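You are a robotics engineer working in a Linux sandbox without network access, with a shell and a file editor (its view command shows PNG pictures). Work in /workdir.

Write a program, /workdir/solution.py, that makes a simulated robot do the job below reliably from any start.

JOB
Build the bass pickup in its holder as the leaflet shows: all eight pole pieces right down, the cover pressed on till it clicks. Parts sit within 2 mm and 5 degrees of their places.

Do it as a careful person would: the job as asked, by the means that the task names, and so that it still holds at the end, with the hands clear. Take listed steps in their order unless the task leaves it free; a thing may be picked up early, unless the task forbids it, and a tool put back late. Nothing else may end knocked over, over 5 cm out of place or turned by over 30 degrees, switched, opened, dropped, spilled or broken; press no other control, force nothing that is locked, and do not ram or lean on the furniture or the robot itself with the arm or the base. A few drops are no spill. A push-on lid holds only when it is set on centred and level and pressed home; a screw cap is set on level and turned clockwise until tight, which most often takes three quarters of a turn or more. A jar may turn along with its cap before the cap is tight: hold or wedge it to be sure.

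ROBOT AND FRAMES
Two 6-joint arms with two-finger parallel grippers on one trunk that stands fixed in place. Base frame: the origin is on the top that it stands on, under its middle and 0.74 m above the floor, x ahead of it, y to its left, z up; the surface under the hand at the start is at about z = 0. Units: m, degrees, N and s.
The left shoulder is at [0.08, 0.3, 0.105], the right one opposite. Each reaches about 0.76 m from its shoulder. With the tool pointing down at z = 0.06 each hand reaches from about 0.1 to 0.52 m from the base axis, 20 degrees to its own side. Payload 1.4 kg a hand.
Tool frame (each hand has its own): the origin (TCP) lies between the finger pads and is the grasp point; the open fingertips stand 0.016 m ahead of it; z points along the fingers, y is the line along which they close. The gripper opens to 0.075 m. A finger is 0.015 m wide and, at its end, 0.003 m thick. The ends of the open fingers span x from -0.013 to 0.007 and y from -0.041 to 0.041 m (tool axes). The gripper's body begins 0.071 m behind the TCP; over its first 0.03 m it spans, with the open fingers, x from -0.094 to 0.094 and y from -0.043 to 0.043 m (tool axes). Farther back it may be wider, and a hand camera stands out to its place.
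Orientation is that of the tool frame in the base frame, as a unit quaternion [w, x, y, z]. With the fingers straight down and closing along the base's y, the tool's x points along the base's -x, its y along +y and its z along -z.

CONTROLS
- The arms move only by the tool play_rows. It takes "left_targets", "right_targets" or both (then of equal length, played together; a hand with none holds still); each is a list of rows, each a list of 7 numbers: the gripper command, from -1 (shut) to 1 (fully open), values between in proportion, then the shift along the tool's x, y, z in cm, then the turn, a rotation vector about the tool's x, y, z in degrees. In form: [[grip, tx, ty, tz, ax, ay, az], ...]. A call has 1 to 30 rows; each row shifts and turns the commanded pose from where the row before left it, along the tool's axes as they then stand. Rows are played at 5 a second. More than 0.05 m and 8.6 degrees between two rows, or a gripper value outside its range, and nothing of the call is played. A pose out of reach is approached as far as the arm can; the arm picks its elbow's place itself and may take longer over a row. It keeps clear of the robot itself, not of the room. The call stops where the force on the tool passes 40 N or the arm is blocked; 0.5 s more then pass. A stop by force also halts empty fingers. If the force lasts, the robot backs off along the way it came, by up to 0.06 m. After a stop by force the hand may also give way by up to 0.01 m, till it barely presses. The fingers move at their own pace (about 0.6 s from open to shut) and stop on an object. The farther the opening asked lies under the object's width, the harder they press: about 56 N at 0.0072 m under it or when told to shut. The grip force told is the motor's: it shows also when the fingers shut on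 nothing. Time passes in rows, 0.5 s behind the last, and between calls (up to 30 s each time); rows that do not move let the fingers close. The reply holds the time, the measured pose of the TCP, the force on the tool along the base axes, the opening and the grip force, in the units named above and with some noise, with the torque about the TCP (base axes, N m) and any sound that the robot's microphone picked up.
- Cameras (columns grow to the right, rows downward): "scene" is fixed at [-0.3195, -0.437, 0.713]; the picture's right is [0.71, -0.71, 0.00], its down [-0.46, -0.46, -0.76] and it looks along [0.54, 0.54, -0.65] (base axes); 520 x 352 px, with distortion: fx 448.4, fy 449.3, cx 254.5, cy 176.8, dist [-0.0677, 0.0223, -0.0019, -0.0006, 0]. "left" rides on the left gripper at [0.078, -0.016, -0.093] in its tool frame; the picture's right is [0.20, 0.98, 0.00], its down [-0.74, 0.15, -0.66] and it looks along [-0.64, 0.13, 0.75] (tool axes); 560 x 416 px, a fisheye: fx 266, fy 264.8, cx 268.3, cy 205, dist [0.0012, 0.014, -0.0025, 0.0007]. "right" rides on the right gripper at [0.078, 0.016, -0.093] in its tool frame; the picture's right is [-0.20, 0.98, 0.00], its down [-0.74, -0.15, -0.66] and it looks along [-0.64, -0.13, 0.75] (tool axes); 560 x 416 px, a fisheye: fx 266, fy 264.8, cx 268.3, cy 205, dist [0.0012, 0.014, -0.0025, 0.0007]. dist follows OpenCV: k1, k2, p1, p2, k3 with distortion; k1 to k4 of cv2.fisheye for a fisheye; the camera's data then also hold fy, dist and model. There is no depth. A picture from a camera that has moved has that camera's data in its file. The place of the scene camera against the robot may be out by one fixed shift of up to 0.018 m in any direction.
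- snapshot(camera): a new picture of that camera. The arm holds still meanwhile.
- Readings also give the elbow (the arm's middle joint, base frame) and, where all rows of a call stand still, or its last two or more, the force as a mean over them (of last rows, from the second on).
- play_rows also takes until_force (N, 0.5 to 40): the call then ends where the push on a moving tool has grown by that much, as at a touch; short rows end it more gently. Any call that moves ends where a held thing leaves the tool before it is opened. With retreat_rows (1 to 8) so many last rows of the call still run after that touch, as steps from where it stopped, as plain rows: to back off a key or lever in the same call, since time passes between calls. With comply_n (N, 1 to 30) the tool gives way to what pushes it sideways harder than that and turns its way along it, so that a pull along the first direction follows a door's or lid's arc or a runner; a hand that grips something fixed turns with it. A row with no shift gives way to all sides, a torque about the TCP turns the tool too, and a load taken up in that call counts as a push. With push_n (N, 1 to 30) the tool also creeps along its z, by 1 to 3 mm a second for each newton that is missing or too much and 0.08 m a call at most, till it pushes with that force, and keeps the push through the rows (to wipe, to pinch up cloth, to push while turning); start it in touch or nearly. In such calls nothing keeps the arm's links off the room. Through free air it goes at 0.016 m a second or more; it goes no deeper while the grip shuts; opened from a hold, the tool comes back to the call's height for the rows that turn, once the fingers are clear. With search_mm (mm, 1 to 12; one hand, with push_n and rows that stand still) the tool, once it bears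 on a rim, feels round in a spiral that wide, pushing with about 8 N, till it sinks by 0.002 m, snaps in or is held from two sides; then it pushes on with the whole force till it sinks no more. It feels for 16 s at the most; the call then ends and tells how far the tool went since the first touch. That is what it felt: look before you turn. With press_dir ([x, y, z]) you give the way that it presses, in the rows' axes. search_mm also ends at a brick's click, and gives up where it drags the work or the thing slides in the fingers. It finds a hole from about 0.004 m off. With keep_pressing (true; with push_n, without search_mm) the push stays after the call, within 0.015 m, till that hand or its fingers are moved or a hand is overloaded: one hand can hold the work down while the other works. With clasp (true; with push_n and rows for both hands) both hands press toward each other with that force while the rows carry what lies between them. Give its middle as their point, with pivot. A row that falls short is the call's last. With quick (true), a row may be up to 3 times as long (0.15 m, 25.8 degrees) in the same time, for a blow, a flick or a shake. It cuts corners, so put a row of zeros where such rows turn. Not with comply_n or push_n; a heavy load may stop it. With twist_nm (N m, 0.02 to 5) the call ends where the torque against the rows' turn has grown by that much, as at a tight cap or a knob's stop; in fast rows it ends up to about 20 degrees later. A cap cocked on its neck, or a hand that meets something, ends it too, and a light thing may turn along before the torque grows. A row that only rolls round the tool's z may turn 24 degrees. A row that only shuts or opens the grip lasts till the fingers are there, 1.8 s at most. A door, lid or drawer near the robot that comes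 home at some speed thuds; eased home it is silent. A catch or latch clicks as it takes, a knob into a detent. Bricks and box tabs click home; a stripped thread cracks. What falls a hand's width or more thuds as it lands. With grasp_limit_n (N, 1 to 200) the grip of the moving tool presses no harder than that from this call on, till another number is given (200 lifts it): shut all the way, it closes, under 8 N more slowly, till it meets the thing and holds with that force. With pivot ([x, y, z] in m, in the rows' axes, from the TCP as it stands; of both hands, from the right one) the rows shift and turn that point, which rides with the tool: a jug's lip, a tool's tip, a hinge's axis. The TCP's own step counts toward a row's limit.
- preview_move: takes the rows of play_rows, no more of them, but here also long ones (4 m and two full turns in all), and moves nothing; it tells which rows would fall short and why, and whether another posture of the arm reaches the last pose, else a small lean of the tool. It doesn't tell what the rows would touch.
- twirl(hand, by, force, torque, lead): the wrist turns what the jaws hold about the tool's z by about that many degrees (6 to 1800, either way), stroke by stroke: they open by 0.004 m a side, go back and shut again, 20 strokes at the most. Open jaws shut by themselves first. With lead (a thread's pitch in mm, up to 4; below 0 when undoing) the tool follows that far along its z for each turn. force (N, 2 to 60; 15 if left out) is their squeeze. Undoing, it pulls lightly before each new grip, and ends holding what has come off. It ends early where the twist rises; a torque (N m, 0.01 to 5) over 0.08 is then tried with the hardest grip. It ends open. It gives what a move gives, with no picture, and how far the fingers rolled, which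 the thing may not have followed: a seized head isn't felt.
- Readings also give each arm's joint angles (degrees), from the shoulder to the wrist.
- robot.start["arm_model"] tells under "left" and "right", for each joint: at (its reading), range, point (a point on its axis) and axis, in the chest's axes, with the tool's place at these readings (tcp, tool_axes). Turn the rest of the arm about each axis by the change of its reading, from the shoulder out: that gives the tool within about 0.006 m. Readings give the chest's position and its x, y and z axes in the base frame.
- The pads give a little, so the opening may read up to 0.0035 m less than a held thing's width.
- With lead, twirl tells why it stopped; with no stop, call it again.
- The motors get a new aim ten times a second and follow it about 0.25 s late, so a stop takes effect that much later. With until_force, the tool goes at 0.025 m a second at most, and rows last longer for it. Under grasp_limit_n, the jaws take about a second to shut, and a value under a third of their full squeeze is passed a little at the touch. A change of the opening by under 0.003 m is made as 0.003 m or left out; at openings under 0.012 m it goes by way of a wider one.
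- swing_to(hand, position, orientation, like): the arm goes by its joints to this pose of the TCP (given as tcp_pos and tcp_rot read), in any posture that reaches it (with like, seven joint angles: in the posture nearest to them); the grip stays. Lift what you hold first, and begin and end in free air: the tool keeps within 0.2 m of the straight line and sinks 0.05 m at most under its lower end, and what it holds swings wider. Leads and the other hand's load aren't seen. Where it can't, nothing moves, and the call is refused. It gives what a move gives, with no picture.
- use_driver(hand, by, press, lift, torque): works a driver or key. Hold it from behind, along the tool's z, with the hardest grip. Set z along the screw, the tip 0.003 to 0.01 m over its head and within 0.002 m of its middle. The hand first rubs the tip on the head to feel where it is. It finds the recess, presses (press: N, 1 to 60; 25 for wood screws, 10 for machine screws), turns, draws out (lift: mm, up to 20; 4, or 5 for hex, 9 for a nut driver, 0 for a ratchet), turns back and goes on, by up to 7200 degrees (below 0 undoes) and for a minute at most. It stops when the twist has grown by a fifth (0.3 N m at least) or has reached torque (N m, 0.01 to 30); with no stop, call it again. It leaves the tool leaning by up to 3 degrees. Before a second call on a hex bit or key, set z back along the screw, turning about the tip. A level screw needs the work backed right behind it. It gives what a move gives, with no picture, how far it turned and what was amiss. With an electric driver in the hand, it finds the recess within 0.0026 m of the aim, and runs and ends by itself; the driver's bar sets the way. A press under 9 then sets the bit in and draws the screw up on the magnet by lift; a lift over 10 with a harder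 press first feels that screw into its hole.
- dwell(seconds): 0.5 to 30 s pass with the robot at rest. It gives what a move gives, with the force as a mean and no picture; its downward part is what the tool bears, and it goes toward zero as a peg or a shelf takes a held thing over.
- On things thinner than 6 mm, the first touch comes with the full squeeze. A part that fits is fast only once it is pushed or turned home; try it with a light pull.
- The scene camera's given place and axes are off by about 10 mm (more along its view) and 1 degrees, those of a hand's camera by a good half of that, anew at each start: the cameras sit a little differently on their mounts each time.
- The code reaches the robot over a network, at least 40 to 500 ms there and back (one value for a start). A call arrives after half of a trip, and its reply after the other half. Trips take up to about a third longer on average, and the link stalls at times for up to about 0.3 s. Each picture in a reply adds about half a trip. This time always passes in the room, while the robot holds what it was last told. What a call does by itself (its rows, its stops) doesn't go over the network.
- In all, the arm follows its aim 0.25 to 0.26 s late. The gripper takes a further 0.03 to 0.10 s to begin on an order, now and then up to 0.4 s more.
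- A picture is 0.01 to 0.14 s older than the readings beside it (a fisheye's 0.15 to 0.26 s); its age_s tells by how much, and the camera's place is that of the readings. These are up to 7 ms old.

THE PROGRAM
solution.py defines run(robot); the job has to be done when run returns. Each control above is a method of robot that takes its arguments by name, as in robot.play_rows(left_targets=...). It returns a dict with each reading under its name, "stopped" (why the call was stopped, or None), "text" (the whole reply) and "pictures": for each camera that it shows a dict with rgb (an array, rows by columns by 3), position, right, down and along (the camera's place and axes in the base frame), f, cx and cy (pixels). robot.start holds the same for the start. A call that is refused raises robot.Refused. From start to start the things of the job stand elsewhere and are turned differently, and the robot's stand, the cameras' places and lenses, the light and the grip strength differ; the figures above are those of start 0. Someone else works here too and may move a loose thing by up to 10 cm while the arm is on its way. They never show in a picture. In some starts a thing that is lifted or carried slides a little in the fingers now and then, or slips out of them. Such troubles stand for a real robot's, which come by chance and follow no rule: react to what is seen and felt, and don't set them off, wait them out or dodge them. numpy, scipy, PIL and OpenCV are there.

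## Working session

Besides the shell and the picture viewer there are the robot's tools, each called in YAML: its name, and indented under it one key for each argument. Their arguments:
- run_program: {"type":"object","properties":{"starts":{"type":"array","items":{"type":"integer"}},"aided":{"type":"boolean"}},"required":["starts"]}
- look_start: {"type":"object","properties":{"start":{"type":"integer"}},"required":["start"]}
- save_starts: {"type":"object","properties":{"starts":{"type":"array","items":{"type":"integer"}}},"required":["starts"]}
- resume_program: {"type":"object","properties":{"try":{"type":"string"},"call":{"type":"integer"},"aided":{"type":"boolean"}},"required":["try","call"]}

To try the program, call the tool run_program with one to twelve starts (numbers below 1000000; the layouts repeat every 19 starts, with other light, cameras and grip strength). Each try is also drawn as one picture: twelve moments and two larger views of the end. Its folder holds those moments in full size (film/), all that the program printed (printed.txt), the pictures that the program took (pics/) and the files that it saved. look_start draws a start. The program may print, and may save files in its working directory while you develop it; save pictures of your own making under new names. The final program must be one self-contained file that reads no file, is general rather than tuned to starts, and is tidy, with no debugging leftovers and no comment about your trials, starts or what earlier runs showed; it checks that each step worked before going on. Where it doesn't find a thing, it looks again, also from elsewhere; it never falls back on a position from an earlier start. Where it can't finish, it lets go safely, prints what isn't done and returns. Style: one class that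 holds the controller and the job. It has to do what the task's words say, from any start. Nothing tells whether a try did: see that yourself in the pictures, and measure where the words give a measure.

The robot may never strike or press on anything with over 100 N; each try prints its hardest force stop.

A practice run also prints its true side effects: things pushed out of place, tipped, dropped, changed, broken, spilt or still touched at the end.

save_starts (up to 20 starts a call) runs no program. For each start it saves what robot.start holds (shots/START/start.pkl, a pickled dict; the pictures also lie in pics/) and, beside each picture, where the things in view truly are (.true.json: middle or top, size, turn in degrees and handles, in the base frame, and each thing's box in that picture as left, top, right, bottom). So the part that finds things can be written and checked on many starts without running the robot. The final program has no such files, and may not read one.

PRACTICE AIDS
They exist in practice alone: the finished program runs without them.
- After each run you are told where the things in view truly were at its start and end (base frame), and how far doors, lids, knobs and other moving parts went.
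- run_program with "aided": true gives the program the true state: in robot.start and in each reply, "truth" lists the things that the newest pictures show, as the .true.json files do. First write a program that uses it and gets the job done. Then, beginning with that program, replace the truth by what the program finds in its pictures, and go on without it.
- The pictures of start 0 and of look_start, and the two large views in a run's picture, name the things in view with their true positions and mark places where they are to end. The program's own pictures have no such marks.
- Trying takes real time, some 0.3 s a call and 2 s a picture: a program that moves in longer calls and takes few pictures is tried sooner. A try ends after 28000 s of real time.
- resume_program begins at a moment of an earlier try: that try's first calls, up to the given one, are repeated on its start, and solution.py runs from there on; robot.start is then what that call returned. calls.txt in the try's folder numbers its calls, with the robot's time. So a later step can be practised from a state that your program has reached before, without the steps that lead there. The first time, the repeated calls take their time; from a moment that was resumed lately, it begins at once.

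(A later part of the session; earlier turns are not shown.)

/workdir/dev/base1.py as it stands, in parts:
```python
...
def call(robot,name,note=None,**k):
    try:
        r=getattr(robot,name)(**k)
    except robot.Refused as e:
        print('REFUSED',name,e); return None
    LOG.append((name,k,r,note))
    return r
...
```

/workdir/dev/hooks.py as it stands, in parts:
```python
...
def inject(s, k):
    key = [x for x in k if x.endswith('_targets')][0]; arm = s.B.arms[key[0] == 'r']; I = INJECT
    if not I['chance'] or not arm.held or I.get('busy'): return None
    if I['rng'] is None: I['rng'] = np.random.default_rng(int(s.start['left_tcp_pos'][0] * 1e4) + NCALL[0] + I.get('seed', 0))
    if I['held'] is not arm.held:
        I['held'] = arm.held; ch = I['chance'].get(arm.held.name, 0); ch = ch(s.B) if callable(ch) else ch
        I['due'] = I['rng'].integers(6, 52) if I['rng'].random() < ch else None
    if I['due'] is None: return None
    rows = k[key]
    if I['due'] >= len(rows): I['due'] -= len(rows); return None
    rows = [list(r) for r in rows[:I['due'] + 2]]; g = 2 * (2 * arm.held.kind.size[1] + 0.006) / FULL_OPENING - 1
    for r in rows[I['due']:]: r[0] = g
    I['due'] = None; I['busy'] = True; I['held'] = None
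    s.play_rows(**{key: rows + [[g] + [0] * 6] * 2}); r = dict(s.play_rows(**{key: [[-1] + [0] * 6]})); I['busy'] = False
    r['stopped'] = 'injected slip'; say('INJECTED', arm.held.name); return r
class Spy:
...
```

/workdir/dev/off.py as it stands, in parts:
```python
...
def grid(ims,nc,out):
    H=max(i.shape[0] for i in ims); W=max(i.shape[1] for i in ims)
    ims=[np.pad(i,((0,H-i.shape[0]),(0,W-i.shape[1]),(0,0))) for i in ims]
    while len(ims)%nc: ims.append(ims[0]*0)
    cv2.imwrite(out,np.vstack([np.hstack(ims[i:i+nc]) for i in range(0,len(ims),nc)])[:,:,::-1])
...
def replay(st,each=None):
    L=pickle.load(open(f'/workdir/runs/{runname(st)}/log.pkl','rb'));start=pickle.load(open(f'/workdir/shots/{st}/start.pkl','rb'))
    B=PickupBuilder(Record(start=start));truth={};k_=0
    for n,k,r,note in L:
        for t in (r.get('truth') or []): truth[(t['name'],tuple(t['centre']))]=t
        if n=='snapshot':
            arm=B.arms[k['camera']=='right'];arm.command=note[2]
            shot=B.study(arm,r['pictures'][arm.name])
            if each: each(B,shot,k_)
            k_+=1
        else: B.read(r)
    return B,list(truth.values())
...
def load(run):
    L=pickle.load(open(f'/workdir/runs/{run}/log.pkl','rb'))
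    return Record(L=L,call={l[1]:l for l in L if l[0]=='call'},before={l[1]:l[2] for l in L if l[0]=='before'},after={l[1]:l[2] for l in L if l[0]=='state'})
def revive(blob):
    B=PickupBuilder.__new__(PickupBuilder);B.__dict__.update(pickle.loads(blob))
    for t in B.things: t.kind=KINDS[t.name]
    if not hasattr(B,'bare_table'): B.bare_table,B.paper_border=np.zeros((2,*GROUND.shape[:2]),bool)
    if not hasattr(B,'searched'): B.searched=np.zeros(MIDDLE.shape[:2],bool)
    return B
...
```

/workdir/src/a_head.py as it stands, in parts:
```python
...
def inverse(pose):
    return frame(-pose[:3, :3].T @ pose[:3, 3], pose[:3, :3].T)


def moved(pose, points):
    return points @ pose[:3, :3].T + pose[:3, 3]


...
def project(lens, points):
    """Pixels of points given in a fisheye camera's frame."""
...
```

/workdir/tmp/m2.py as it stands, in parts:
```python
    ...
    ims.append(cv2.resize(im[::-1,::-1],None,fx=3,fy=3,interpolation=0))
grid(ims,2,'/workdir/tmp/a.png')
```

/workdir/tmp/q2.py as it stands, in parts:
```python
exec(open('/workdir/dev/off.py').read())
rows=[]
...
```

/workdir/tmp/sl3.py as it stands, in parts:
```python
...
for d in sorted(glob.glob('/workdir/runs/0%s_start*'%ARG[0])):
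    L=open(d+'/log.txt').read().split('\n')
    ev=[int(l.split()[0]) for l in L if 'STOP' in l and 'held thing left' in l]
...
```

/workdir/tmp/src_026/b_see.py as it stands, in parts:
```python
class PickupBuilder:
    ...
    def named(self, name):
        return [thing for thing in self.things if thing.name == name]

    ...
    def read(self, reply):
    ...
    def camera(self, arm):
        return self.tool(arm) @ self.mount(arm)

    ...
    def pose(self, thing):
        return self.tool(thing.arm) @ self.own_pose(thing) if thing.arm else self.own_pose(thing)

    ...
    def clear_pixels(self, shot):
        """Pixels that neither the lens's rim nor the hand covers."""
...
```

run_program:
  starts: [0,1,2,3,6,7,8,9,10,11,12,13]
  aided: true

```text
start 0: the program ran to its end; ended at 87 s after 37 calls; force stops 0; side effects: none; picture: runs/028_start0/film.png
truly, at the start (base frame, m): pickup baseplate middle [0.235, 0.295, 0.023], turned -91.0 degrees; pickup coil middle [0.364, 0.169, 0.007], turned 85.0 degrees; pickup coil middle [0.108, 0.126, 0.007], turned -102.0 degrees; pole piece middle [0.193, -0.04, 0.011], turned 88.0 degrees; pole piece middle [0.168, -0.002, 0.011], turned -46.0 degrees; pole piece middle [0.207, -0.166, 0.015], turned -88.0 degrees; pole piece middle [0.097, -0.164, 0.011], turned 66.0 degrees; pole piece middle [0.372, 0.062, 0.011], turned 72.0 degrees; pole piece middle [0.25, -0.128, 0.015], turned -88.0 degrees; pole piece middle [0.355, -0.028, 0.011], turned 70.0 degrees; pole piece middle [0.253, -0.2, 0.015], turned -88.0 degrees; pickup cover middle [0.361, -0.147, 0.009], turned -93.0 degrees; plate rest middle [0.235, 0.295, 0.009], turned -91.0 degrees; pole block middle [0.229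, -0.147, 0.006], turned -88.0 degrees; leaflet middle [0.515, -0.021, 0.133], turned -88.0 degrees
truly, at the end (base frame, m): pickup baseplate middle [0.266, 0.064, 0.031], turned -73.0 degrees; pickup coil middle [0.364, 0.169, 0.007], turned 85.0 degrees; pickup coil middle [0.108, 0.126, 0.007], turned -102.0 degrees; pole piece middle [0.193, -0.04, 0.011], turned 88.0 degrees; pole piece middle [0.168, -0.002, 0.011], turned -46.0 degrees; pole piece middle [0.207, -0.166, 0.015], turned -88.0 degrees; pole piece middle [0.097, -0.164, 0.011], turned 66.0 degrees; pole piece middle [0.372, 0.062, 0.011], turned 72.0 degrees; pole piece middle [0.25, -0.128, 0.015], turned -88.0 degrees; pole piece middle [0.355, -0.028, 0.011], turned 70.0 degrees; pole piece middle [0.253, -0.2, 0.015], turned -88.0 degrees; pickup cover middle [0.361, -0.147, 0.009], turned -93.0 degrees; leaflet middle [0.515, -0.021, 0.133], turned -88.0 degrees; pole block middle [0.229, -0.147, 0.006], turned -88.0 degrees; plate rest middle [0.235, 0.295, 0.009], turned -92.0 degrees

start 1: the program ran to its end; ended at 512 s after 214 calls; force stops 0; side effects: none; picture: runs/028_start1/film.png
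truly, at the start (base frame, m): pickup baseplate middle [0.191, 0.207, 0.023], turned -102.0 degrees; pickup coil middle [0.397, 0.042, 0.007], turned -100.0 degrees; pickup coil middle [0.392, 0.258, 0.007], turned -175.0 degrees; pole piece middle [0.245, -0.145, 0.015], turned -79.0 degrees; pole piece middle [0.387, -0.259, 0.011], turned 53.0 degrees; pole piece middle [0.274, -0.065, 0.015], turned -79.0 degrees; pole piece middle [0.281, -0.101, 0.015], turned -79.0 degrees; pole piece middle [0.288, -0.136, 0.015], turned -79.0 degrees; pole piece middle [0.275, -0.252, 0.011], turned -150.0 degrees; pickup cover middle [0.415, -0.157, 0.009], turned -92.0 degrees; leaflet middle [0.605, 0.152, 0.133], turned -92.0 degrees; pole block middle [0.263, -0.123, 0.006], turned -79.0 degrees; plate rest middle [0.191, 0.207, 0.009], turned -102.0 degrees
truly, at the end (base frame, m): pickup baseplate middle [0.312, 0.075, 0.027], turned -90.0 degrees; pickup coil middle [0.325, 0.076, 0.032], turned -90.0 degrees; pickup coil middle [0.3, 0.076, 0.032], turned 90.0 degrees; pole piece middle [0.25, 0.087, 0.005], turned -90.0 degrees; pole piece middle [0.316, 0.098, 0.044], turned 69.0 degrees; pole piece middle [0.152, 0.012, 0.005], turned -83.0 degrees; pole piece middle [0.302, 0.054, 0.044], turned -23.0 degrees; pole piece middle [0.318, 0.027, 0.03], turned -103.0 degrees; pole piece middle [0.305, -0.075, 0.005], turned -166.0 degrees; pole piece middle [0.279, -0.02, 0.005], turned -120.0 degrees; pole piece middle [0.374, -0.225, 0.005], turned -77.0 degrees; pickup cover middle [0.415, -0.157, 0.009], turned -92.0 degrees; pole block middle [0.267, -0.12, 0.006], turned -79.0 degrees; plate rest middle [0.19, 0.207, 0.009], turned -102.0 degrees;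 leaflet middle [0.605, 0.152, 0.133], turned -92.0 degrees

start 2: the program ran to its end; ended at 86 s after 37 calls; force stops 0; side effects: none; picture: runs/028_start2/film.png
truly, at the start (base frame, m): pickup baseplate middle [0.197, 0.218, 0.023], turned -112.0 degrees; pickup coil middle [0.4, 0.178, 0.007], turned -46.0 degrees; pickup coil middle [0.416, 0.016, 0.007], turned -92.0 degrees; pole piece middle [0.211, -0.093, 0.011], turned 28.0 degrees; pole piece middle [0.173, -0.027, 0.011], turned -35.0 degrees; pole piece middle [0.208, -0.207, 0.011], turned 153.0 degrees; pole piece middle [0.319, -0.319, 0.011], turned -43.0 degrees; pole piece middle [0.319, -0.126, 0.015], turned -90.0 degrees; pole piece middle [0.319, -0.162, 0.015], turned -90.0 degrees; pole piece middle [0.368, -0.23, 0.011], turned -91.0 degrees; pole piece middle [0.235, -0.174, 0.011], turned 82.0 degrees; pickup cover middle [0.418, -0.189, 0.009], turned -93.0 degrees; pole block middle [0.297, -0.18, 0.006], turned -90.0 degrees; plate rest middle [0.197, 0.218, 0.009], turned -112.0 degrees; leaflet middle [0.599, -0.06, 0.133], turned -81.0 degrees
truly, at the end (base frame, m): pickup baseplate middle [0.314, 0.032, 0.03], turned -93.0 degrees; pickup coil middle [0.416, 0.016, 0.007], turned -92.0 degrees; pole piece middle [0.211, -0.093, 0.011], turned 28.0 degrees; pole piece middle [0.173, -0.027, 0.011], turned -35.0 degrees; pole piece middle [0.208, -0.207, 0.011], turned 153.0 degrees; pole piece middle [0.319, -0.319, 0.011], turned -43.0 degrees; pole piece middle [0.319, -0.126, 0.015], turned -90.0 degrees; pole piece middle [0.319, -0.162, 0.015], turned -90.0 degrees; pole piece middle [0.368, -0.23, 0.011], turned -91.0 degrees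; pole piece middle [0.235, -0.174, 0.011], turned 82.0 degrees; pickup cover middle [0.418, -0.189, 0.009], turned -93.0 degrees; plate rest middle [0.197, 0.218, 0.009], turned -112.0 degrees; pole block middle [0.297, -0.18, 0.006], turned -90.0 degrees; leaflet middle [0.599, -0.06, 0.133], turned -81.0 degrees

start 3: the program ran to its end; ended at 46 s after 19 calls; force stops 0; side effects: none; picture: runs/028_start3/film.png
truly, at the start (base frame, m): pickup baseplate middle [0.184, 0.355, 0.023], turned -81.0 degrees; pickup coil middle [0.443, 0.218, 0.007], turned -90.0 degrees; pickup coil middle [0.181, 0.186, 0.007], turned 19.0 degrees; pole piece middle [0.299, 0.115, 0.011], turned -152.0 degrees; pole piece middle [0.187, 0.131, 0.011], turned 52.0 degrees; pole piece middle [0.223, 0.009, 0.011], turned -146.0 degrees; pole piece middle [0.087, 0.006, 0.011], turned -166.0 degrees; pole piece middle [0.227, 0.139, 0.011], turned 63.0 degrees; pole piece middle [0.319, 0.038, 0.015], turned -90.0 degrees; pole piece middle [0.46, 0.099, 0.011], turned -80.0 degrees; pole piece middle [0.319, -0.034, 0.015], turned -90.0 degrees; pickup cover middle [0.44, 0.001, 0.009], turned -109.0 degrees; leaflet middle [0.606, 0.161, 0.133], turned -89.0 degrees; plate rest middle [0.184, 0.355, 0.009], turned -81.0 degrees; pole block middle [0.297, 0.02, 0.006], turned -90.0 degrees
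truly, at the end (base frame, m): pickup baseplate middle [0.184, 0.355, 0.023], turned -81.0 degrees; pickup coil middle [0.443, 0.218, 0.007], turned -90.0 degrees; pickup coil middle [0.181, 0.186, 0.007], turned 19.0 degrees; pole piece middle [0.299, 0.115, 0.011], turned -152.0 degrees; pole piece middle [0.187, 0.131, 0.011], turned 52.0 degrees; pole piece middle [0.223, 0.009, 0.011], turned -146.0 degrees; pole piece middle [0.087, 0.006, 0.011], turned -166.0 degrees; pole piece middle [0.227, 0.139, 0.011], turned 63.0 degrees; pole piece middle [0.319, 0.038, 0.015], turned -90.0 degrees; pole piece middle [0.46, 0.099, 0.011], turned -80.0 degrees; pole piece middle [0.319, -0.034, 0.015], turned -90.0 degrees; pickup cover middle [0.44, 0.001, 0.009], turned -109.0 degrees; pole block middle [0.297, 0.02, 0.006], turned -90.0 degrees; leaflet middle [0.606, 0.161, 0.133], turned -89.0 degrees; plate rest middle [0.184, 0.355, 0.009], turned -81.0 degrees

start 6: the program ran to its end; ended at 216 s after 89 calls; force stops 0; side effects: none; picture: runs/028_start6/film.png
truly, at the start (base frame, m): pickup baseplate middle [0.198, 0.212, 0.023], turned -82.0 degrees; pickup coil middle [0.152, 0.052, 0.007], turned 23.0 degrees; pickup coil middle [0.401, 0.152, 0.007], turned 3.0 degrees; pole piece middle [0.207, -0.109, 0.011], turned 25.0 degrees; pole piece middle [0.17, -0.176, 0.011], turned 133.0 degrees; pole piece middle [0.269, -0.222, 0.015], turned -94.0 degrees; pole piece middle [0.329, -0.319, 0.011], turned 96.0 degrees; pole piece middle [0.317, -0.153, 0.015], turned -94.0 degrees; pole piece middle [0.44, -0.044, 0.011], turned -12.0 degrees; pole piece middle [0.326, -0.102, 0.011], turned 60.0 degrees; pole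 piece middle [0.31, -0.261, 0.015], turned -94.0 degrees; pickup cover middle [0.42, -0.142, 0.009], turned -93.0 degrees; pole block middle [0.292, -0.205, 0.006], turned -94.0 degrees; plate rest middle [0.198, 0.212, 0.009], turned -82.0 degrees; leaflet middle [0.605, 0.027, 0.133], turned -85.0 degrees
truly, at the end (base frame, m): pickup baseplate middle [0.312, 0.025, 0.027], turned -90.0 degrees; pickup coil middle [0.296, 0.027, 0.046], turned 89.0 degrees; pickup coil middle [0.299, 0.025, 0.032], turned -90.0 degrees; pole piece middle [0.207, -0.109, 0.011], turned 25.0 degrees; pole piece middle [0.17, -0.176, 0.011], turned 133.0 degrees; pole piece middle [0.269, -0.222, 0.015], turned -94.0 degrees; pole piece middle [0.329, -0.319, 0.011], turned 96.0 degrees; pole piece middle [0.317, -0.153, 0.015], turned -94.0 degrees; pole piece middle [0.44, -0.044, 0.011], turned -12.0 degrees; pole piece middle [0.326, -0.102, 0.011], turned 60.0 degrees; pole piece middle [0.31, -0.261, 0.015], turned -94.0 degrees; pickup cover middle [0.42, -0.142, 0.009], turned -93.0 degrees; plate rest middle [0.198, 0.212, 0.009], turned -82.0 degrees; pole block middle [0.292, -0.205, 0.006], turned -94.0 degrees; leaflet middle [0.605, 0.027, 0.133], turned -85.0 degrees

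start 7: the program ran to its end; ended at 273 s after 125 calls; force stops 0; side effects: none; picture: runs/028_start7/film.png
truly, at the start (base frame, m): pickup baseplate middle [0.265, 0.252, 0.023], turned -103.0 degrees; pickup coil middle [0.196, 0.029, 0.007], turned 106.0 degrees; pickup coil middle [0.396, 0.247, 0.007], turned 62.0 degrees; pole piece middle [0.196, -0.076, 0.011], turned -117.0 degrees; pole piece middle [0.114, -0.03, 0.011], turned -5.0 degrees; pole piece middle [0.115, -0.125, 0.011], turned -146.0 degrees; pole piece middle [0.229, -0.1, 0.011], turned 85.0 degrees; pole piece middle [0.319, -0.126, 0.015], turned -90.0 degrees; pole piece middle [0.357, -0.101, 0.011], turned 5.0 degrees; pole piece middle [0.319, -0.198, 0.015], turned -90.0 degrees; pole piece middle [0.386, -0.307, 0.011], turned -80.0 degrees; pickup cover middle [0.409, -0.133, 0.009], turned -97.0 degrees; plate rest middle [0.265, 0.252, 0.009], turned -103.0 degrees; pole block middle [0.297, -0.18, 0.006], turned -90.0 degrees; leaflet middle [0.603, 0.069, 0.133], turned -83.0 degrees
truly, at the end (base frame, m): pickup baseplate middle [0.312, 0.025, 0.027], turned -90.0 degrees; pickup coil middle [0.3, 0.026, 0.032], turned 90.0 degrees; pickup coil middle [0.3, 0.026, 0.046], turned -90.0 degrees; pole piece middle [0.196, -0.076, 0.011], turned -117.0 degrees; pole piece middle [0.114, -0.03, 0.011], turned -5.0 degrees; pole piece middle [0.115, -0.125, 0.011], turned -146.0 degrees; pole piece middle [0.229, -0.1, 0.011], turned 85.0 degrees; pole piece middle [0.319, -0.126, 0.015], turned -90.0 degrees; pole piece middle [0.357, -0.101, 0.011], turned 5.0 degrees; pole piece middle [0.319, -0.198, 0.015], turned -90.0 degrees;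 pole piece middle [0.386, -0.307, 0.011], turned -80.0 degrees; pickup cover middle [0.409, -0.133, 0.009], turned -97.0 degrees; pole block middle [0.297, -0.18, 0.006], turned -90.0 degrees; plate rest middle [0.265, 0.252, 0.009], turned -103.0 degrees; leaflet middle [0.603, 0.069, 0.133], turned -83.0 degrees

start 8: the program ran to its end; ended at 271 s after 116 calls; force stops 0; side effects: none; picture: runs/028_start8/film.png
truly, at the start (base frame, m): pickup baseplate middle [0.399, 0.248, 0.023], turned -65.0 degrees; pickup coil middle [0.217, 0.107, 0.007], turned 28.0 degrees; pickup coil middle [0.267, 0.224, 0.007], turned -171.0 degrees; pole piece middle [0.317, -0.235, 0.011], turned 135.0 degrees; pole piece middle [0.319, -0.076, 0.015], turned -90.0 degrees; pole piece middle [0.319, -0.148, 0.015], turned -90.0 degrees; pole piece middle [0.319, -0.184, 0.015], turned -90.0 degrees; pickup cover middle [0.415, -0.167, 0.009], turned -90.0 degrees; plate rest middle [0.399, 0.248, 0.009], turned -65.0 degrees; pole block middle [0.297, -0.13, 0.006], turned -90.0 degrees; leaflet middle [0.589, -0.015, 0.133], turned -96.0 degrees
truly, at the end (base frame, m): pickup baseplate middle [0.312, 0.075, 0.027], turned -90.0 degrees; pickup coil middle [0.303, 0.075, 0.036], turned -94.0 degrees; pickup coil middle [0.213, 0.053, 0.011], turned 21.0 degrees; pole piece middle [0.163, 0.048, 0.011], turned -149.0 degrees; pole piece middle [0.203, -0.024, 0.011], turned -28.0 degrees; pole piece middle [0.206, -0.183, 0.011], turned -14.0 degrees; pole piece middle [0.317, -0.235, 0.011], turned 135.0 degrees; pole piece middle [0.319, -0.076, 0.015], turned -90.0 degrees; pole piece middle [0.241, -0.038, 0.011], turned 170.0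 degrees; pole piece middle [0.319, -0.148, 0.015], turned -90.0 degrees; pole piece middle [0.319, -0.184, 0.015], turned -90.0 degrees; pickup cover middle [0.415, -0.167, 0.009], turned -90.0 degrees; pole block middle [0.297, -0.13, 0.006], turned -90.0 degrees; plate rest middle [0.399, 0.248, 0.009], turned -65.0 degrees; leaflet middle [0.589, -0.015, 0.133], turned -96.0 degrees

start 9: the program ran to its end; ended at 164 s after 79 calls; force stops 0; side effects: none; picture: runs/028_start9/film.png
truly, at the start (base frame, m): pickup baseplate middle [0.276, 0.207, 0.023], turned -68.0 degrees; pickup coil middle [0.381, 0.234, 0.007], turned -44.0 degrees; pickup coil middle [0.206, 0.066, 0.007], turned 48.0 degrees; pole piece middle [0.277, -0.239, 0.015], turned -91.0 degrees; pole piece middle [0.322, -0.203, 0.015], turned -91.0 degrees; pole piece middle [0.321, -0.239, 0.015], turned -91.0 degrees; pole piece middle [0.321, -0.275, 0.015], turned -91.0 degrees; pickup cover middle [0.428, -0.07, 0.009], turned -96.0 degrees; pole block middle [0.3, -0.221, 0.006], turned -91.0 degrees; plate rest middle [0.276, 0.207, 0.009], turned -68.0 degrees; leaflet middle [0.58, 0.076, 0.133], turned -90.0 degrees
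truly, at the end (base frame, m): pickup baseplate middle [0.312, 0.025, 0.027], turned -90.0 degrees; pickup coil middle [0.301, 0.025, 0.032], turned -90.0 degrees; pickup coil middle [0.298, 0.024, 0.046], turned 90.0 degrees; pole piece middle [0.199, 0.002, 0.011], turned -29.0 degrees; pole piece middle [0.212, -0.15, 0.011], turned 102.0 degrees; pole piece middle [0.277, -0.239, 0.015], turned -91.0 degrees; pole piece middle [0.213, -0.082, 0.011], turned 1.0 degrees; pole piece middle [0.322, -0.203, 0.015], turned -91.0 degrees; pole piece middle [0.321, -0.239, 0.015], turned -91.0 degrees; pole piece middle [0.321, -0.275, 0.015], turned -91.0 degrees; pickup cover middle [0.428, -0.07, 0.009], turned -96.0 degrees; plate rest middle [0.275, 0.207, 0.009], turned -68.0 degrees; pole block middle [0.3, -0.221, 0.006], turned -91.0 degrees; leaflet middle [0.58, 0.076, 0.133], turned -90.0 degrees

start 10: the program ran to its end; ended at 185 s after 88 calls; force stops 0; side effects: none; picture: runs/028_start10/film.png
truly, at the start (base frame, m): pickup baseplate middle [0.267, 0.195, 0.023], turned -84.0 degrees; pickup coil middle [0.343, 0.135, 0.007], turned -73.0 degrees; pickup coil middle [0.209, 0.003, 0.007], turned 53.0 degrees; pole piece middle [0.234, -0.134, 0.011], turned -168.0 degrees; pole piece middle [0.275, -0.248, 0.015], turned -90.0 degrees; pole piece middle [0.216, -0.281, 0.011], turned 10.0 degrees; pole piece middle [0.319, -0.176, 0.015], turned -90.0 degrees; pole piece middle [0.231, -0.25, 0.011], turned 155.0 degrees; pole piece middle [0.356, -0.219, 0.011], turned 113.0 degrees; pole piece middle [0.319, -0.284, 0.015], turned -90.0 degrees; pickup cover middle [0.405, -0.229, 0.009], turned -90.0 degrees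; pole block middle [0.297, -0.23, 0.006], turned -90.0 degrees; plate rest middle [0.267, 0.195, 0.009], turned -84.0 degrees; leaflet middle [0.553, -0.164, 0.133], turned -91.0 degrees
truly, at the end (base frame, m): pickup baseplate middle [0.312, -0.025, 0.027], turned -90.0 degrees; pickup coil middle [0.343, 0.135, 0.007], turned -73.0 degrees; pickup coil middle [0.301, -0.025, 0.032], turned 90.0 degrees; pole piece middle [0.203, -0.201, 0.011], turned -172.0 degrees; pole piece middle [0.234, -0.134, 0.011], turned -168.0 degrees; pole piece middle [0.275, -0.248, 0.015], turned -90.0 degrees; pole piece middle [0.216, -0.281, 0.011], turned 10.0 degrees; pole piece middle [0.319, -0.176, 0.015], turned -90.0 degrees; pole piece middle [0.231, -0.25, 0.011], turned 155.0 degrees; pole piece middle [0.356, -0.219, 0.011], turned 113.0 degrees; pole piece middle [0.319, -0.284, 0.015], turned -90.0 degrees; pickup cover middle [0.405, -0.229, 0.009], turned -90.0 degrees; pole block middle [0.297, -0.23, 0.006], turned -90.0 degrees; plate rest middle [0.267, 0.195, 0.009], turned -84.0 degrees; leaflet middle [0.553, -0.164, 0.133], turned -91.0 degrees
^^^^^^^
  File "solution.py", line 1112, in glide
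    self.land(arm, commands, path[-1], np.sign(lead) * (ending * np.sign(lead) > 0.8 * DEG))
    ~~~~~~~~~^^^^^^^^^^^^^^^^^^^^^^^^^^^^^^^^^^^^^^^^^^^^^^^^^^^^^^^^^^^^^^^^^^^^^^^^^^^^^^^
  File "solution.py", line 1089, in land
    self.play(arm, [*commands, commands[-1], commands[-1], target + HOLD * flank])
    ~~~~~~~~~^^^^^^^^^^^^^^^^^^^^^^^^^^^^^^^^^^^^^^^^^^^^^^^^^^^^^^^^^^^^^^^^^^^^^
  File "solution.py", line 1057, in play
    raise InterruptedError("a part slipped out of the fingers")
InterruptedError: a part slipped out of the fingers

start 11: the program ran to its end; ended at 418 s after 194 calls; force stops 0; side effects: none; picture: runs/028_start11/film.png
truly, at the start (base frame, m): pickup baseplate middle [0.268, 0.247, 0.023], turned -67.0 degrees; pickup coil middle [0.359, 0.21, 0.007], turned 104.0 degrees; pickup coil middle [0.432, 0.284, 0.007], turned -86.0 degrees; pole piece middle [0.319, -0.076, 0.015], turned -90.0 degrees; pole piece middle [0.368, -0.065, 0.011], turned 145.0 degrees; pole piece middle [0.319, -0.148, 0.015], turned -90.0 degrees; pole piece middle [0.316, -0.299, 0.011], turned -75.0 degrees; pickup cover middle [0.402, -0.167, 0.009], turned -93.0 degrees; plate rest middle [0.268, 0.247, 0.009], turned -67.0 degrees; pole block middle [0.297, -0.13, 0.006], turned -90.0 degrees; leaflet middle [0.606, 0.053, 0.133], turned -85.0 degrees
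truly, at the end (base frame, m): pickup baseplate middle [0.312, 0.075, 0.027], turned -90.0 degrees; pickup coil middle [0.2, 0.04, 0.007], turned -91.0 degrees; pickup coil middle [0.195, 0.104, 0.012], turned -135.0 degrees; pole piece middle [0.169, 0.094, 0.005], turned -154.0 degrees; pole piece middle [0.185, -0.07, 0.011], turned 114.0 degrees; pole piece middle [0.223, -0.048, 0.011], turned 92.0 degrees; pole piece middle [0.178, -0.202, 0.011], turned -162.0 degrees; pole piece middle [0.319, -0.076, 0.015], turned -90.0 degrees; pole piece middle [0.368, -0.065, 0.011], turned 145.0 degrees; pole piece middle [0.319, -0.148, 0.015], turned -90.0 degrees; pole piece middle [0.316, -0.299, 0.011], turned -75.0 degrees; pickup cover middle [0.402, -0.167, 0.009], turned -93.0 degrees; plate rest middle [0.263, 0.256, 0.009], turned -69.0 degrees; pole block middle [0.297, -0.13, 0.006], turned -90.0 degrees; leaflet middle [0.606, 0.053, 0.133], turned -85.0 degrees

start 12: the program ran to its end; ended at 83 s after 33 calls; force stops 0; side effects: none; picture: runs/028_start12/film.png
truly, at the start (base frame, m): pickup baseplate middle [0.265, 0.239, 0.023], turned -68.0 degrees; pickup coil middle [0.387, 0.205, 0.007], turned -66.0 degrees; pickup coil middle [0.17, 0.153, 0.007], turned -84.0 degrees; pole piece middle [0.168, 0.038, 0.011], turned 39.0 degrees; pole piece middle [0.274, -0.113, 0.015], turned -91.0 degrees; pole piece middle [0.08, -0.068, 0.011], turned 129.0 degrees; pole piece middle [0.231, -0.26, 0.011], turned 27.0 degrees; pole piece middle [0.319, -0.078, 0.015], turned -91.0 degrees; pole piece middle [0.318, -0.114, 0.015], turned -91.0 degrees; pole piece middle [0.317, -0.15, 0.015], turned -91.0 degrees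; pole piece middle [0.316, -0.186, 0.015], turned -91.0 degrees; pickup cover middle [0.43, -0.131, 0.009], turned -76.0 degrees; plate rest middle [0.265, 0.239, 0.009], turned -68.0 degrees; leaflet middle [0.566, 0.157, 0.133], turned -88.0 degrees; pole block middle [0.296, -0.132, 0.006], turned -91.0 degrees
truly, at the end (base frame, m): pickup baseplate middle [0.312, 0.075, 0.027], turned -90.0 degrees; pickup coil middle [0.387, 0.205, 0.007], turned -66.0 degrees; pickup coil middle [0.17, 0.153, 0.007], turned -84.0 degrees; pole piece middle [0.168, 0.038, 0.011], turned 39.0 degrees; pole piece middle [0.274, -0.113, 0.015], turned -91.0 degrees; pole piece middle [0.08, -0.068, 0.011], turned 129.0 degrees; pole piece middle [0.231, -0.26, 0.011], turned 27.0 degrees; pole piece middle [0.319, -0.078, 0.015], turned -91.0 degrees; pole piece middle [0.318, -0.114, 0.015], turned -91.0 degrees; pole piece middle [0.317, -0.15, 0.015], turned -91.0 degrees; pole piece middle [0.316, -0.186, 0.015], turned -91.0 degrees; pickup cover middle [0.43, -0.131, 0.009], turned -76.0 degrees; plate rest middle [0.265, 0.239, 0.009], turned -68.0 degrees; pole block middle [0.296, -0.132, 0.006], turned -91.0 degrees; leaflet middle [0.566, 0.157, 0.133], turned -88.0 degrees
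^^^^^^^
  File "solution.py", line 1112, in glide
    self.land(arm, commands, path[-1], np.sign(lead) * (ending * np.sign(lead) > 0.8 * DEG))
    ~~~~~~~~~^^^^^^^^^^^^^^^^^^^^^^^^^^^^^^^^^^^^^^^^^^^^^^^^^^^^^^^^^^^^^^^^^^^^^^^^^^^^^^^
  File "solution.py", line 1089, in land
    self.play(arm, [*commands, commands[-1], commands[-1], target + HOLD * flank])
    ~~~~~~~~~^^^^^^^^^^^^^^^^^^^^^^^^^^^^^^^^^^^^^^^^^^^^^^^^^^^^^^^^^^^^^^^^^^^^^
  File "solution.py", line 1057, in play
    raise InterruptedError("a part slipped out of the fingers")
InterruptedError: a part slipped out of the fingers

start 13: the program ran to its end; ended at 370 s after 149 calls; force stops 0; side effects: none; picture: runs/028_start13/film.png
truly, at the start (base frame, m): pickup baseplate middle [0.358, 0.236, 0.023], turned -118.0 degrees; pickup coil middle [0.422, 0.103, 0.007], turned -178.0 degrees; pickup coil middle [0.15, 0.153, 0.007], turned -90.0 degrees; pole piece middle [0.101, -0.005, 0.011], turned 145.0 degrees; pole piece middle [0.275, -0.162, 0.015], turned -90.0 degrees; pole piece middle [0.168, -0.193, 0.011], turned -52.0 degrees; pole piece middle [0.319, -0.126, 0.015], turned -90.0 degrees; pole piece middle [0.319, -0.162, 0.015], turned -90.0 degrees; pole piece middle [0.368, -0.081, 0.011], turned 30.0 degrees; pole piece middle [0.243, -0.27, 0.011], turned 26.0 degrees; pickup cover middle [0.436, -0.162, 0.009], turned -86.0 degrees; plate rest middle [0.358, 0.236, 0.009], turned -118.0 degrees; pole block middle [0.297, -0.18, 0.006], turned -90.0 degrees; leaflet middle [0.596, 0.042, 0.133], turned -85.0 degrees
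truly, at the end (base frame, m): pickup baseplate middle [0.312, 0.025, 0.027], turned 90.0 degrees; pickup coil middle [0.259, 0.015, 0.021], turned 52.0 degrees; pickup coil middle [0.313, 0.025, 0.032], turned -90.0 degrees; pole piece middle [0.101, -0.005, 0.011], turned 145.0 degrees; pole piece middle [0.275, -0.162, 0.015], turned -90.0 degrees; pole piece middle [0.168, -0.193, 0.011], turned -52.0 degrees; pole piece middle [0.221, -0.225, 0.011], turned -1.0 degrees; pole piece middle [0.319, -0.126, 0.015], turned -90.0 degrees; pole piece middle [0.319, -0.162, 0.015], turned -90.0 degrees; pole piece middle [0.368, -0.081, 0.011], turned 30.0 degrees; pole piece middle [0.243, -0.27, 0.011], turned 26.0 degrees; pickup cover middle [0.436, -0.162, 0.009], turned -86.0 degrees; pole block middle [0.297, -0.18, 0.006], turned -90.0 degrees; plate rest middle [0.358, 0.236, 0.009], turned -118.0 degrees; leaflet middle [0.596, 0.042, 0.133], turned -85.0 degrees
```

```bash
cd /workdir; cat > tmp/d1.py <<'EOF'
exec(open('/workdir/dev/off.py').read())
import re
drops=[]
for run in sorted(glob.glob(f'runs/{sys.argv[1]}_start*')):
    R=load(run[5:]);txt=open(run+'/log.txt').read().split('\n')
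    for i,l in enumerate(txt):
        if 'INJECTED' in l:
            n0=int(l.split()[0]);name=l.split()[-1];ns=[n for n in sorted(R.before) if n>n0][:3]
            if not ns: continue
            B=revive(R.before[ns[0]]);prev=[n for n in sorted(R.before) if n<n0][-1]
            old=[u for m in sorted(R.before) if m<=prev for u in R.call[m][4]['truth'] if name[-4:] in u['name'] and 'rest' not in u['name'] and 'block' not in u['name']]
            new=[u for m in ns for u in R.call[m][4]['truth'] if name[-4:] in u['name'] and 'rest' not in u['name'] and 'block' not in u['name'] and not any(np.linalg.norm(np.subtract(u['centre'],o['centre']))<0.0015 for o in old)]
            new.sort(key=lambda u:np.linalg.norm(np.subtract(u['centre'],B.last_place)[:2]))
            B2=revive(R.after[ns[-1]]);u=new[0] if new else None
            found=u and any(np.linalg.norm(B2.pose(t)[:2,3]-u['centre'][:2])<0.006 for t in B2.named(name))
            print(run[5:],n0,name,ns,'lost at',(B.last_place*1000).round(),u and ('-> %s tilt %s yaw %s'%((np.array(u['centre'])*1000).round(),u['tilt'],u.get('turn',u.get('turned',u.get('yaw')))),'FOUND' if found else '-'))
            drops.append((run[5:],name,ns,u))
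print(u)
pickle.dump(drops,open(f'tmp/drops{sys.argv[1]}.pkl','wb'))
EOF
python3 tmp/d1.py 028; grep -h "LANDED OFF" runs/028_*/log.txt | head; tail -12 runs/028_start3/log.txt | cut -c1-200
```

```text
028_start0 30 plate [33, 35, 37] lost at [261.  72.  47.] ('-> [266.  64.  31.] tilt 0 yaw -73.0', '-')
028_start1 91 pole [94, 96, 98] lost at [298. 105.  44.] ('-> [316.  98.  44.] tilt 90 yaw 69.0', '-')
028_start1 107 pole [110, 112, 114] lost at [280.  95.  69.] ('-> [250.  87.   5.] tilt 90 yaw -90.0', '-')
028_start1 123 pole [126, 128, 130] lost at [ 314. -190.   84.] ('-> [ 374. -225.    5.] tilt 90 yaw -77.0', '-')
028_start1 140 pole [143, 145, 147] lost at [299.  48.  68.] ('-> [302.  50.  46.] tilt 26 yaw 66.0', '-')
028_start1 160 pole [163, 165, 167] lost at [300.  49.  47.] ('-> [302.  52.  44.] tilt 56 yaw 58.0', '-')
028_start1 176 pole [179, 181, 183] lost at [299.  15.  73.] ('-> [277. -63.  15.] tilt 0 yaw -79.0', 'FOUND')
028_start1 192 pole [195, 197, 199] lost at [300.  45.  66.] ('-> [318.  27.  30.] tilt 87 yaw -103.0', '-')
028_start1 207 pole [210, 212, 214] lost at [300.  48.  60.] ('-> [302.  54.  44.] tilt 90 yaw -23.0', '-')
028_start10 56 coil [64, 66, 68] lost at [300.   0.   0.] ('-> [198.   2.   7.] tilt 0 yaw 90.0', 'FOUND')
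028_start11 48 coil [51, 53, 55] lost at [310.  95.  78.] ('-> [318. 194.   7.] tilt 0 yaw 13.0', 'FOUND')
028_start11 63 coil [66, 68, 70] lost at [298.  75.  56.] ('-> [207.  95.  12.] tilt 33 yaw -107.0', '-')
028_start11 84 coil [92, 94, 96] lost at [230.  50.  -0.] ('-> [220.  31.   7.] tilt 0 yaw -112.0', 'FOUND')
028_start11 110 coil [118, 120, 122] lost at [195.  35.   0.] ('-> [213.  32.   7.] tilt 0 yaw -98.0', 'FOUND')
028_start11 138 coil [146, 148, 150] lost at [204.  34.   0.] ('-> [199.  40.   7.] tilt 0 yaw -91.0', 'FOUND')
028_start11 180 coil [188, 190, 192] lost at [167. 101.  -0.] None
028_start13 46 coil [49, 51, 53] lost at [299.  25.  65.] ('-> [238.  29.   7.] tilt 0 yaw -103.0', 'FOUND')
028_start13 73 coil [76, 78, 80] lost at [301.  27.  63.] ('-> [305.  26.  37.] tilt 32 yaw -90.0', '-')
028_start13 93 coil [101, 103, 105] lost at [301.  27.  63.] ('-> [307.  25.  36.] tilt 27 yaw -90.0', '-')
028_start13 120 coil [128, 130, 132] lost at [301.  27.  63.] ('-> [313.  25.  32.] tilt 0 yaw -90.0', '-')
028_start13 142 coil [145, 147, 149] lost at [300.  26.  56.] ('-> [259.  15.  21.] tilt 25 yaw 52.0', '-')
028_start2 30 plate [33, 35, 37] lost at [313.  23.  40.] ('-> [314.  32.  30.] tilt 3 yaw -93.0', '-')
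028_start6 50 coil [53, 55, 57] lost at [300.  24.  37.] ('-> [299.  25.  32.] tilt 0 yaw -90.0', '-')
028_start6 67 coil [70, 72, 74] lost at [232.  27.  81.] ('-> [214.  28.   7.] tilt 0 yaw 50.0', 'FOUND')
028_start6 82 coil [85, 87, 89] lost at [299.  25.  56.] ('-> [296.  27.  46.] tilt 0 yaw 89.0', '-')
028_start7 56 coil [64, 66, 68] lost at [196.  28.   0.] ('-> [200.  -1.   7.] tilt 0 yaw 89.0', 'FOUND')
028_start7 84 coil [87, 89, 91] lost at [300.  24.  53.] ('-> [300.  26.  32.] tilt 0 yaw 90.0', '-')
028_start7 100 coil [103, 106, 108] lost at [399. 247.  77.] ('-> [420. 249.   7.] tilt 0 yaw 75.0', 'FOUND')
028_start7 118 coil [121, 123, 125] lost at [299.  26.  54.] ('-> [300.  26.  46.] tilt 0 yaw -90.0', '-')
028_start8 67 coil [70, 72, 74] lost at [289. 181.  80.] ('-> [304. 197.   7.] tilt 0 yaw 147.0', 'FOUND')
028_start8 82 coil [85, 87, 89] lost at [299.  75.  57.] ('-> [213.  53.  11.] tilt 90 yaw 21.0', '-')
028_start8 109 coil [112, 114, 116] lost at [300.  76.  55.] ('-> [303.  75.  36.] tilt 7 yaw -94.0', '-')
028_start9 55 coil [58, 60, 62] lost at [293.  25.  38.] ('-> [301.  25.  32.] tilt 0 yaw -90.0', '-')
028_start9 72 coil [75, 77, 79] lost at [298.  25.  53.] ('-> [298.  24.  46.] tilt 0 yaw 90.0', '-')
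{'name': 'pickup coil', 'centre': [0.298, 0.024, 0.046], 'size': [0.09, 0.022, 0.014], 'yaw': 90.0, 'tilt': 0, 'foot_top_z': [0.039, 0.053]}
 86    LANDED OFF [-0.32 -1.39 -1.3   2.49 -1.24  0.92]
 91    LANDED OFF [-0.05 -1.27 -0.81  1.95  0.05  0.26]
  4    look right  
  6    look right  
  8    look right  
 10    look right  
 13    look left  
 15    look left  
 17    look left  
 19    look left  
 19 survey ['cover', 'block', 'pole', 'pole', 'holder', 'pole', 'pole', 'pole', 'coil', 'coil', 'pole', 'pole', 'pole']
 19 CHECKPOINT
 19 real 50.724 cpu 4.947 pics 8
```

```bash
cd /workdir; cat tmp/sl3.py; for n in 19 20 21 22 23 24 25 26 27; do python3 tmp/sl3.py $n 2>&1 | cut -c1-200; done
```

```text
import sys; ARG=sys.argv[1:]; sys.argv=sys.argv[:1]
exec(open('/workdir/dev/off.py').read())
import os,re
for d in sorted(glob.glob('/workdir/runs/0%s_start*'%ARG[0])):
    L=open(d+'/log.txt').read().split('\n')
    ev=[int(l.split()[0]) for l in L if 'STOP' in l and 'held thing left' in l]
    if not ev: continue
    R=load(os.path.basename(d))
    for n in ev:
        g=max(int(l.split()[0]) for l in L if 'in hand' in l and int(l.split()[0])<=n)
        k=R.call[n][3];side='left' if 'left_targets' in k else 'right';r=R.call[n][4];rg=R.call[g][4]
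        row=int(re.search(r'row (\d+)',r['stopped']).group(1));w=rg[side+'_gripper_width']
        key='pole piece' if w<0.012 else 'coil' if w<0.03 else 'baseplate'
        c=[u for u in R.call[n+1][4]['truth'] if key in u['name']];p=np.array(r[side+'_tcp_pos']);u=min(c,key=lambda u:np.linalg.norm(np.array(u['centre'])[:2]-p[:2]))
        print(os.path.basename(d),key[:5],'call +%d row %d/%d'%(n-g,row,len(k[side+'_targets'])),'t %.1f'%(r['time_s']-rg['time_s']),'dz %.0f dxy %.0f'%((p[2]-rg[side+'_tcp_pos'][2])*1000,np.linalg.norm(p[:2]-rg[side+'_tcp_pos'][:2])*1000),'F',rg[side+'_grasp_force'],'landed off %.0f tilt'%(np.linalg.norm(np.array(u['centre'])[:2]-p[:2])*1000),u['tilt'],'heard' if 'heard' in r['text'] else '')
020_start4 coil call +1 row 6/6 t 1.8 dz 13 dxy 3 F 34.2 landed off 4 tilt 0 
022_start36 coil call +2 row 6/28 t 4.4 dz 73 dxy 11 F 32.2 landed off 23 tilt 0 
022_start37 coil call +2 row 8/18 t 4.9 dz 68 dxy 111 F 33.1 landed off 72 tilt 0 
022_start37 coil call +2 row 11/17 t 5.2 dz 65 dxy 157 F 33.6 landed off 23 tilt 0 
022_start45 coil call +2 row 9/16 t 4.8 dz 67 dxy 85 F 35.2 landed off 41 tilt 0 
024_start62 basep call +2 row 27/30 t 8.5 dz 67 dxy 120 F 34.2 landed off 9 tilt 12 
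025_start36 coil call +2 row 8/14 t 4.9 dz 80 dxy 89 F 32.6 landed off 90 tilt 0 
025_start4 coil call +1 row 8/8 t 2.5 dz 16 dxy 5 F 34.2 landed off 3 tilt 0 
025_start4 coil call +3 row 11/15 t 8.6 dz 16 dxy 5 F 34.8 landed off 6 tilt 0 
025_start56 pole  call +5 row 5/15 t 14.7 dz 69 dxy 18 F 42.2 landed off 49 tilt 90 
025_start56 coil call +7 row 14/14 t 20.2 dz 10 dxy 4 F 33.4 landed off 6 tilt 0 
026_start36 coil call +2 row 6/14 t 4.2 dz 54 dxy 8 F 32.6 landed off 41 tilt 180 
026_start4 coil call +2 row 10/14 t 4.6 dz 18 dxy 6 F 38.9 landed off 10 tilt 0 
026_start4 coil call +1 row 7/7 t 2.0 dz 16 dxy 5 F 58.0 landed off 10 tilt 0 
026_start4 coil call +6 row 9/14 t 17.8 dz 21 dxy 7 F 58.4 landed off 8 tilt 0 
026_start57 coil call +10 row 7/15 t 29.4 dz 49 dxy 6 F 33.8 landed off 33 tilt 180 
026_start57 coil call +4 row 10/14 t 11.3 dz 15 dxy 3 F 55.5 landed off 33 tilt 141 
```

```bash
cd /workdir; cat > tmp/d2.py <<'EOF'
exec(open('/workdir/dev/off.py').read())
drops=pickle.load(open(f'tmp/drops{sys.argv[1]}.pkl','rb'));ims=[];cache={}
for run,name,ns,u in drops:
    if not u or name not in sys.argv[2] or (name=='coil' and u['centre'][2]<0.008) or (name=='pole' and u['tilt']<5): continue
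    R=cache.setdefault(run,None) or load(run);cache[run]=R;best=None
    for n in ns:
        B=revive(R.after[n]);k=R.call[n][3];arm=B.arms[k['camera']=='right'];pic=R.call[n][4]['pictures'][arm.name]
        p=moved(inverse(B.camera(arm)),np.array(u['centre']));px=project(pic,p);s=Record(arm=arm,lens=pic,rgb=np.asarray(pic['rgb']));cl=B.clear_pixels(s)
        x,y=px.round().astype(int);ok=cl[max(0,y-25):y+25,max(0,x-35):x+35].sum()/3500 if 0<x<560 and 0<y<416 else 0
        sc=ok-np.linalg.norm(p)
        if not best or sc>best[0]: best=sc,s.rgb,x,y,n
    _,rgb,x,y,n=best;h=45 if name=='pole' else 90
    im=np.pad(rgb,((200,200),(200,200),(0,0)))[y+200-h:y+200+h,x+200-h:x+200+h][::-1,::-1]
    im=cv2.resize((255*(im/255)**0.8).astype(np.uint8),(270,270),interpolation=cv2.INTER_CUBIC);cv2.putText(im,'%s:%d t%d'%(run[9:],n,u['tilt']),(3,14),0,0.5,(255,255,0),1);ims.append(im)
grid(ims,6,'tmp/a.png')
EOF
python3 tmp/d2.py 028 pole,coil,plate
```

```text
(no output)
```

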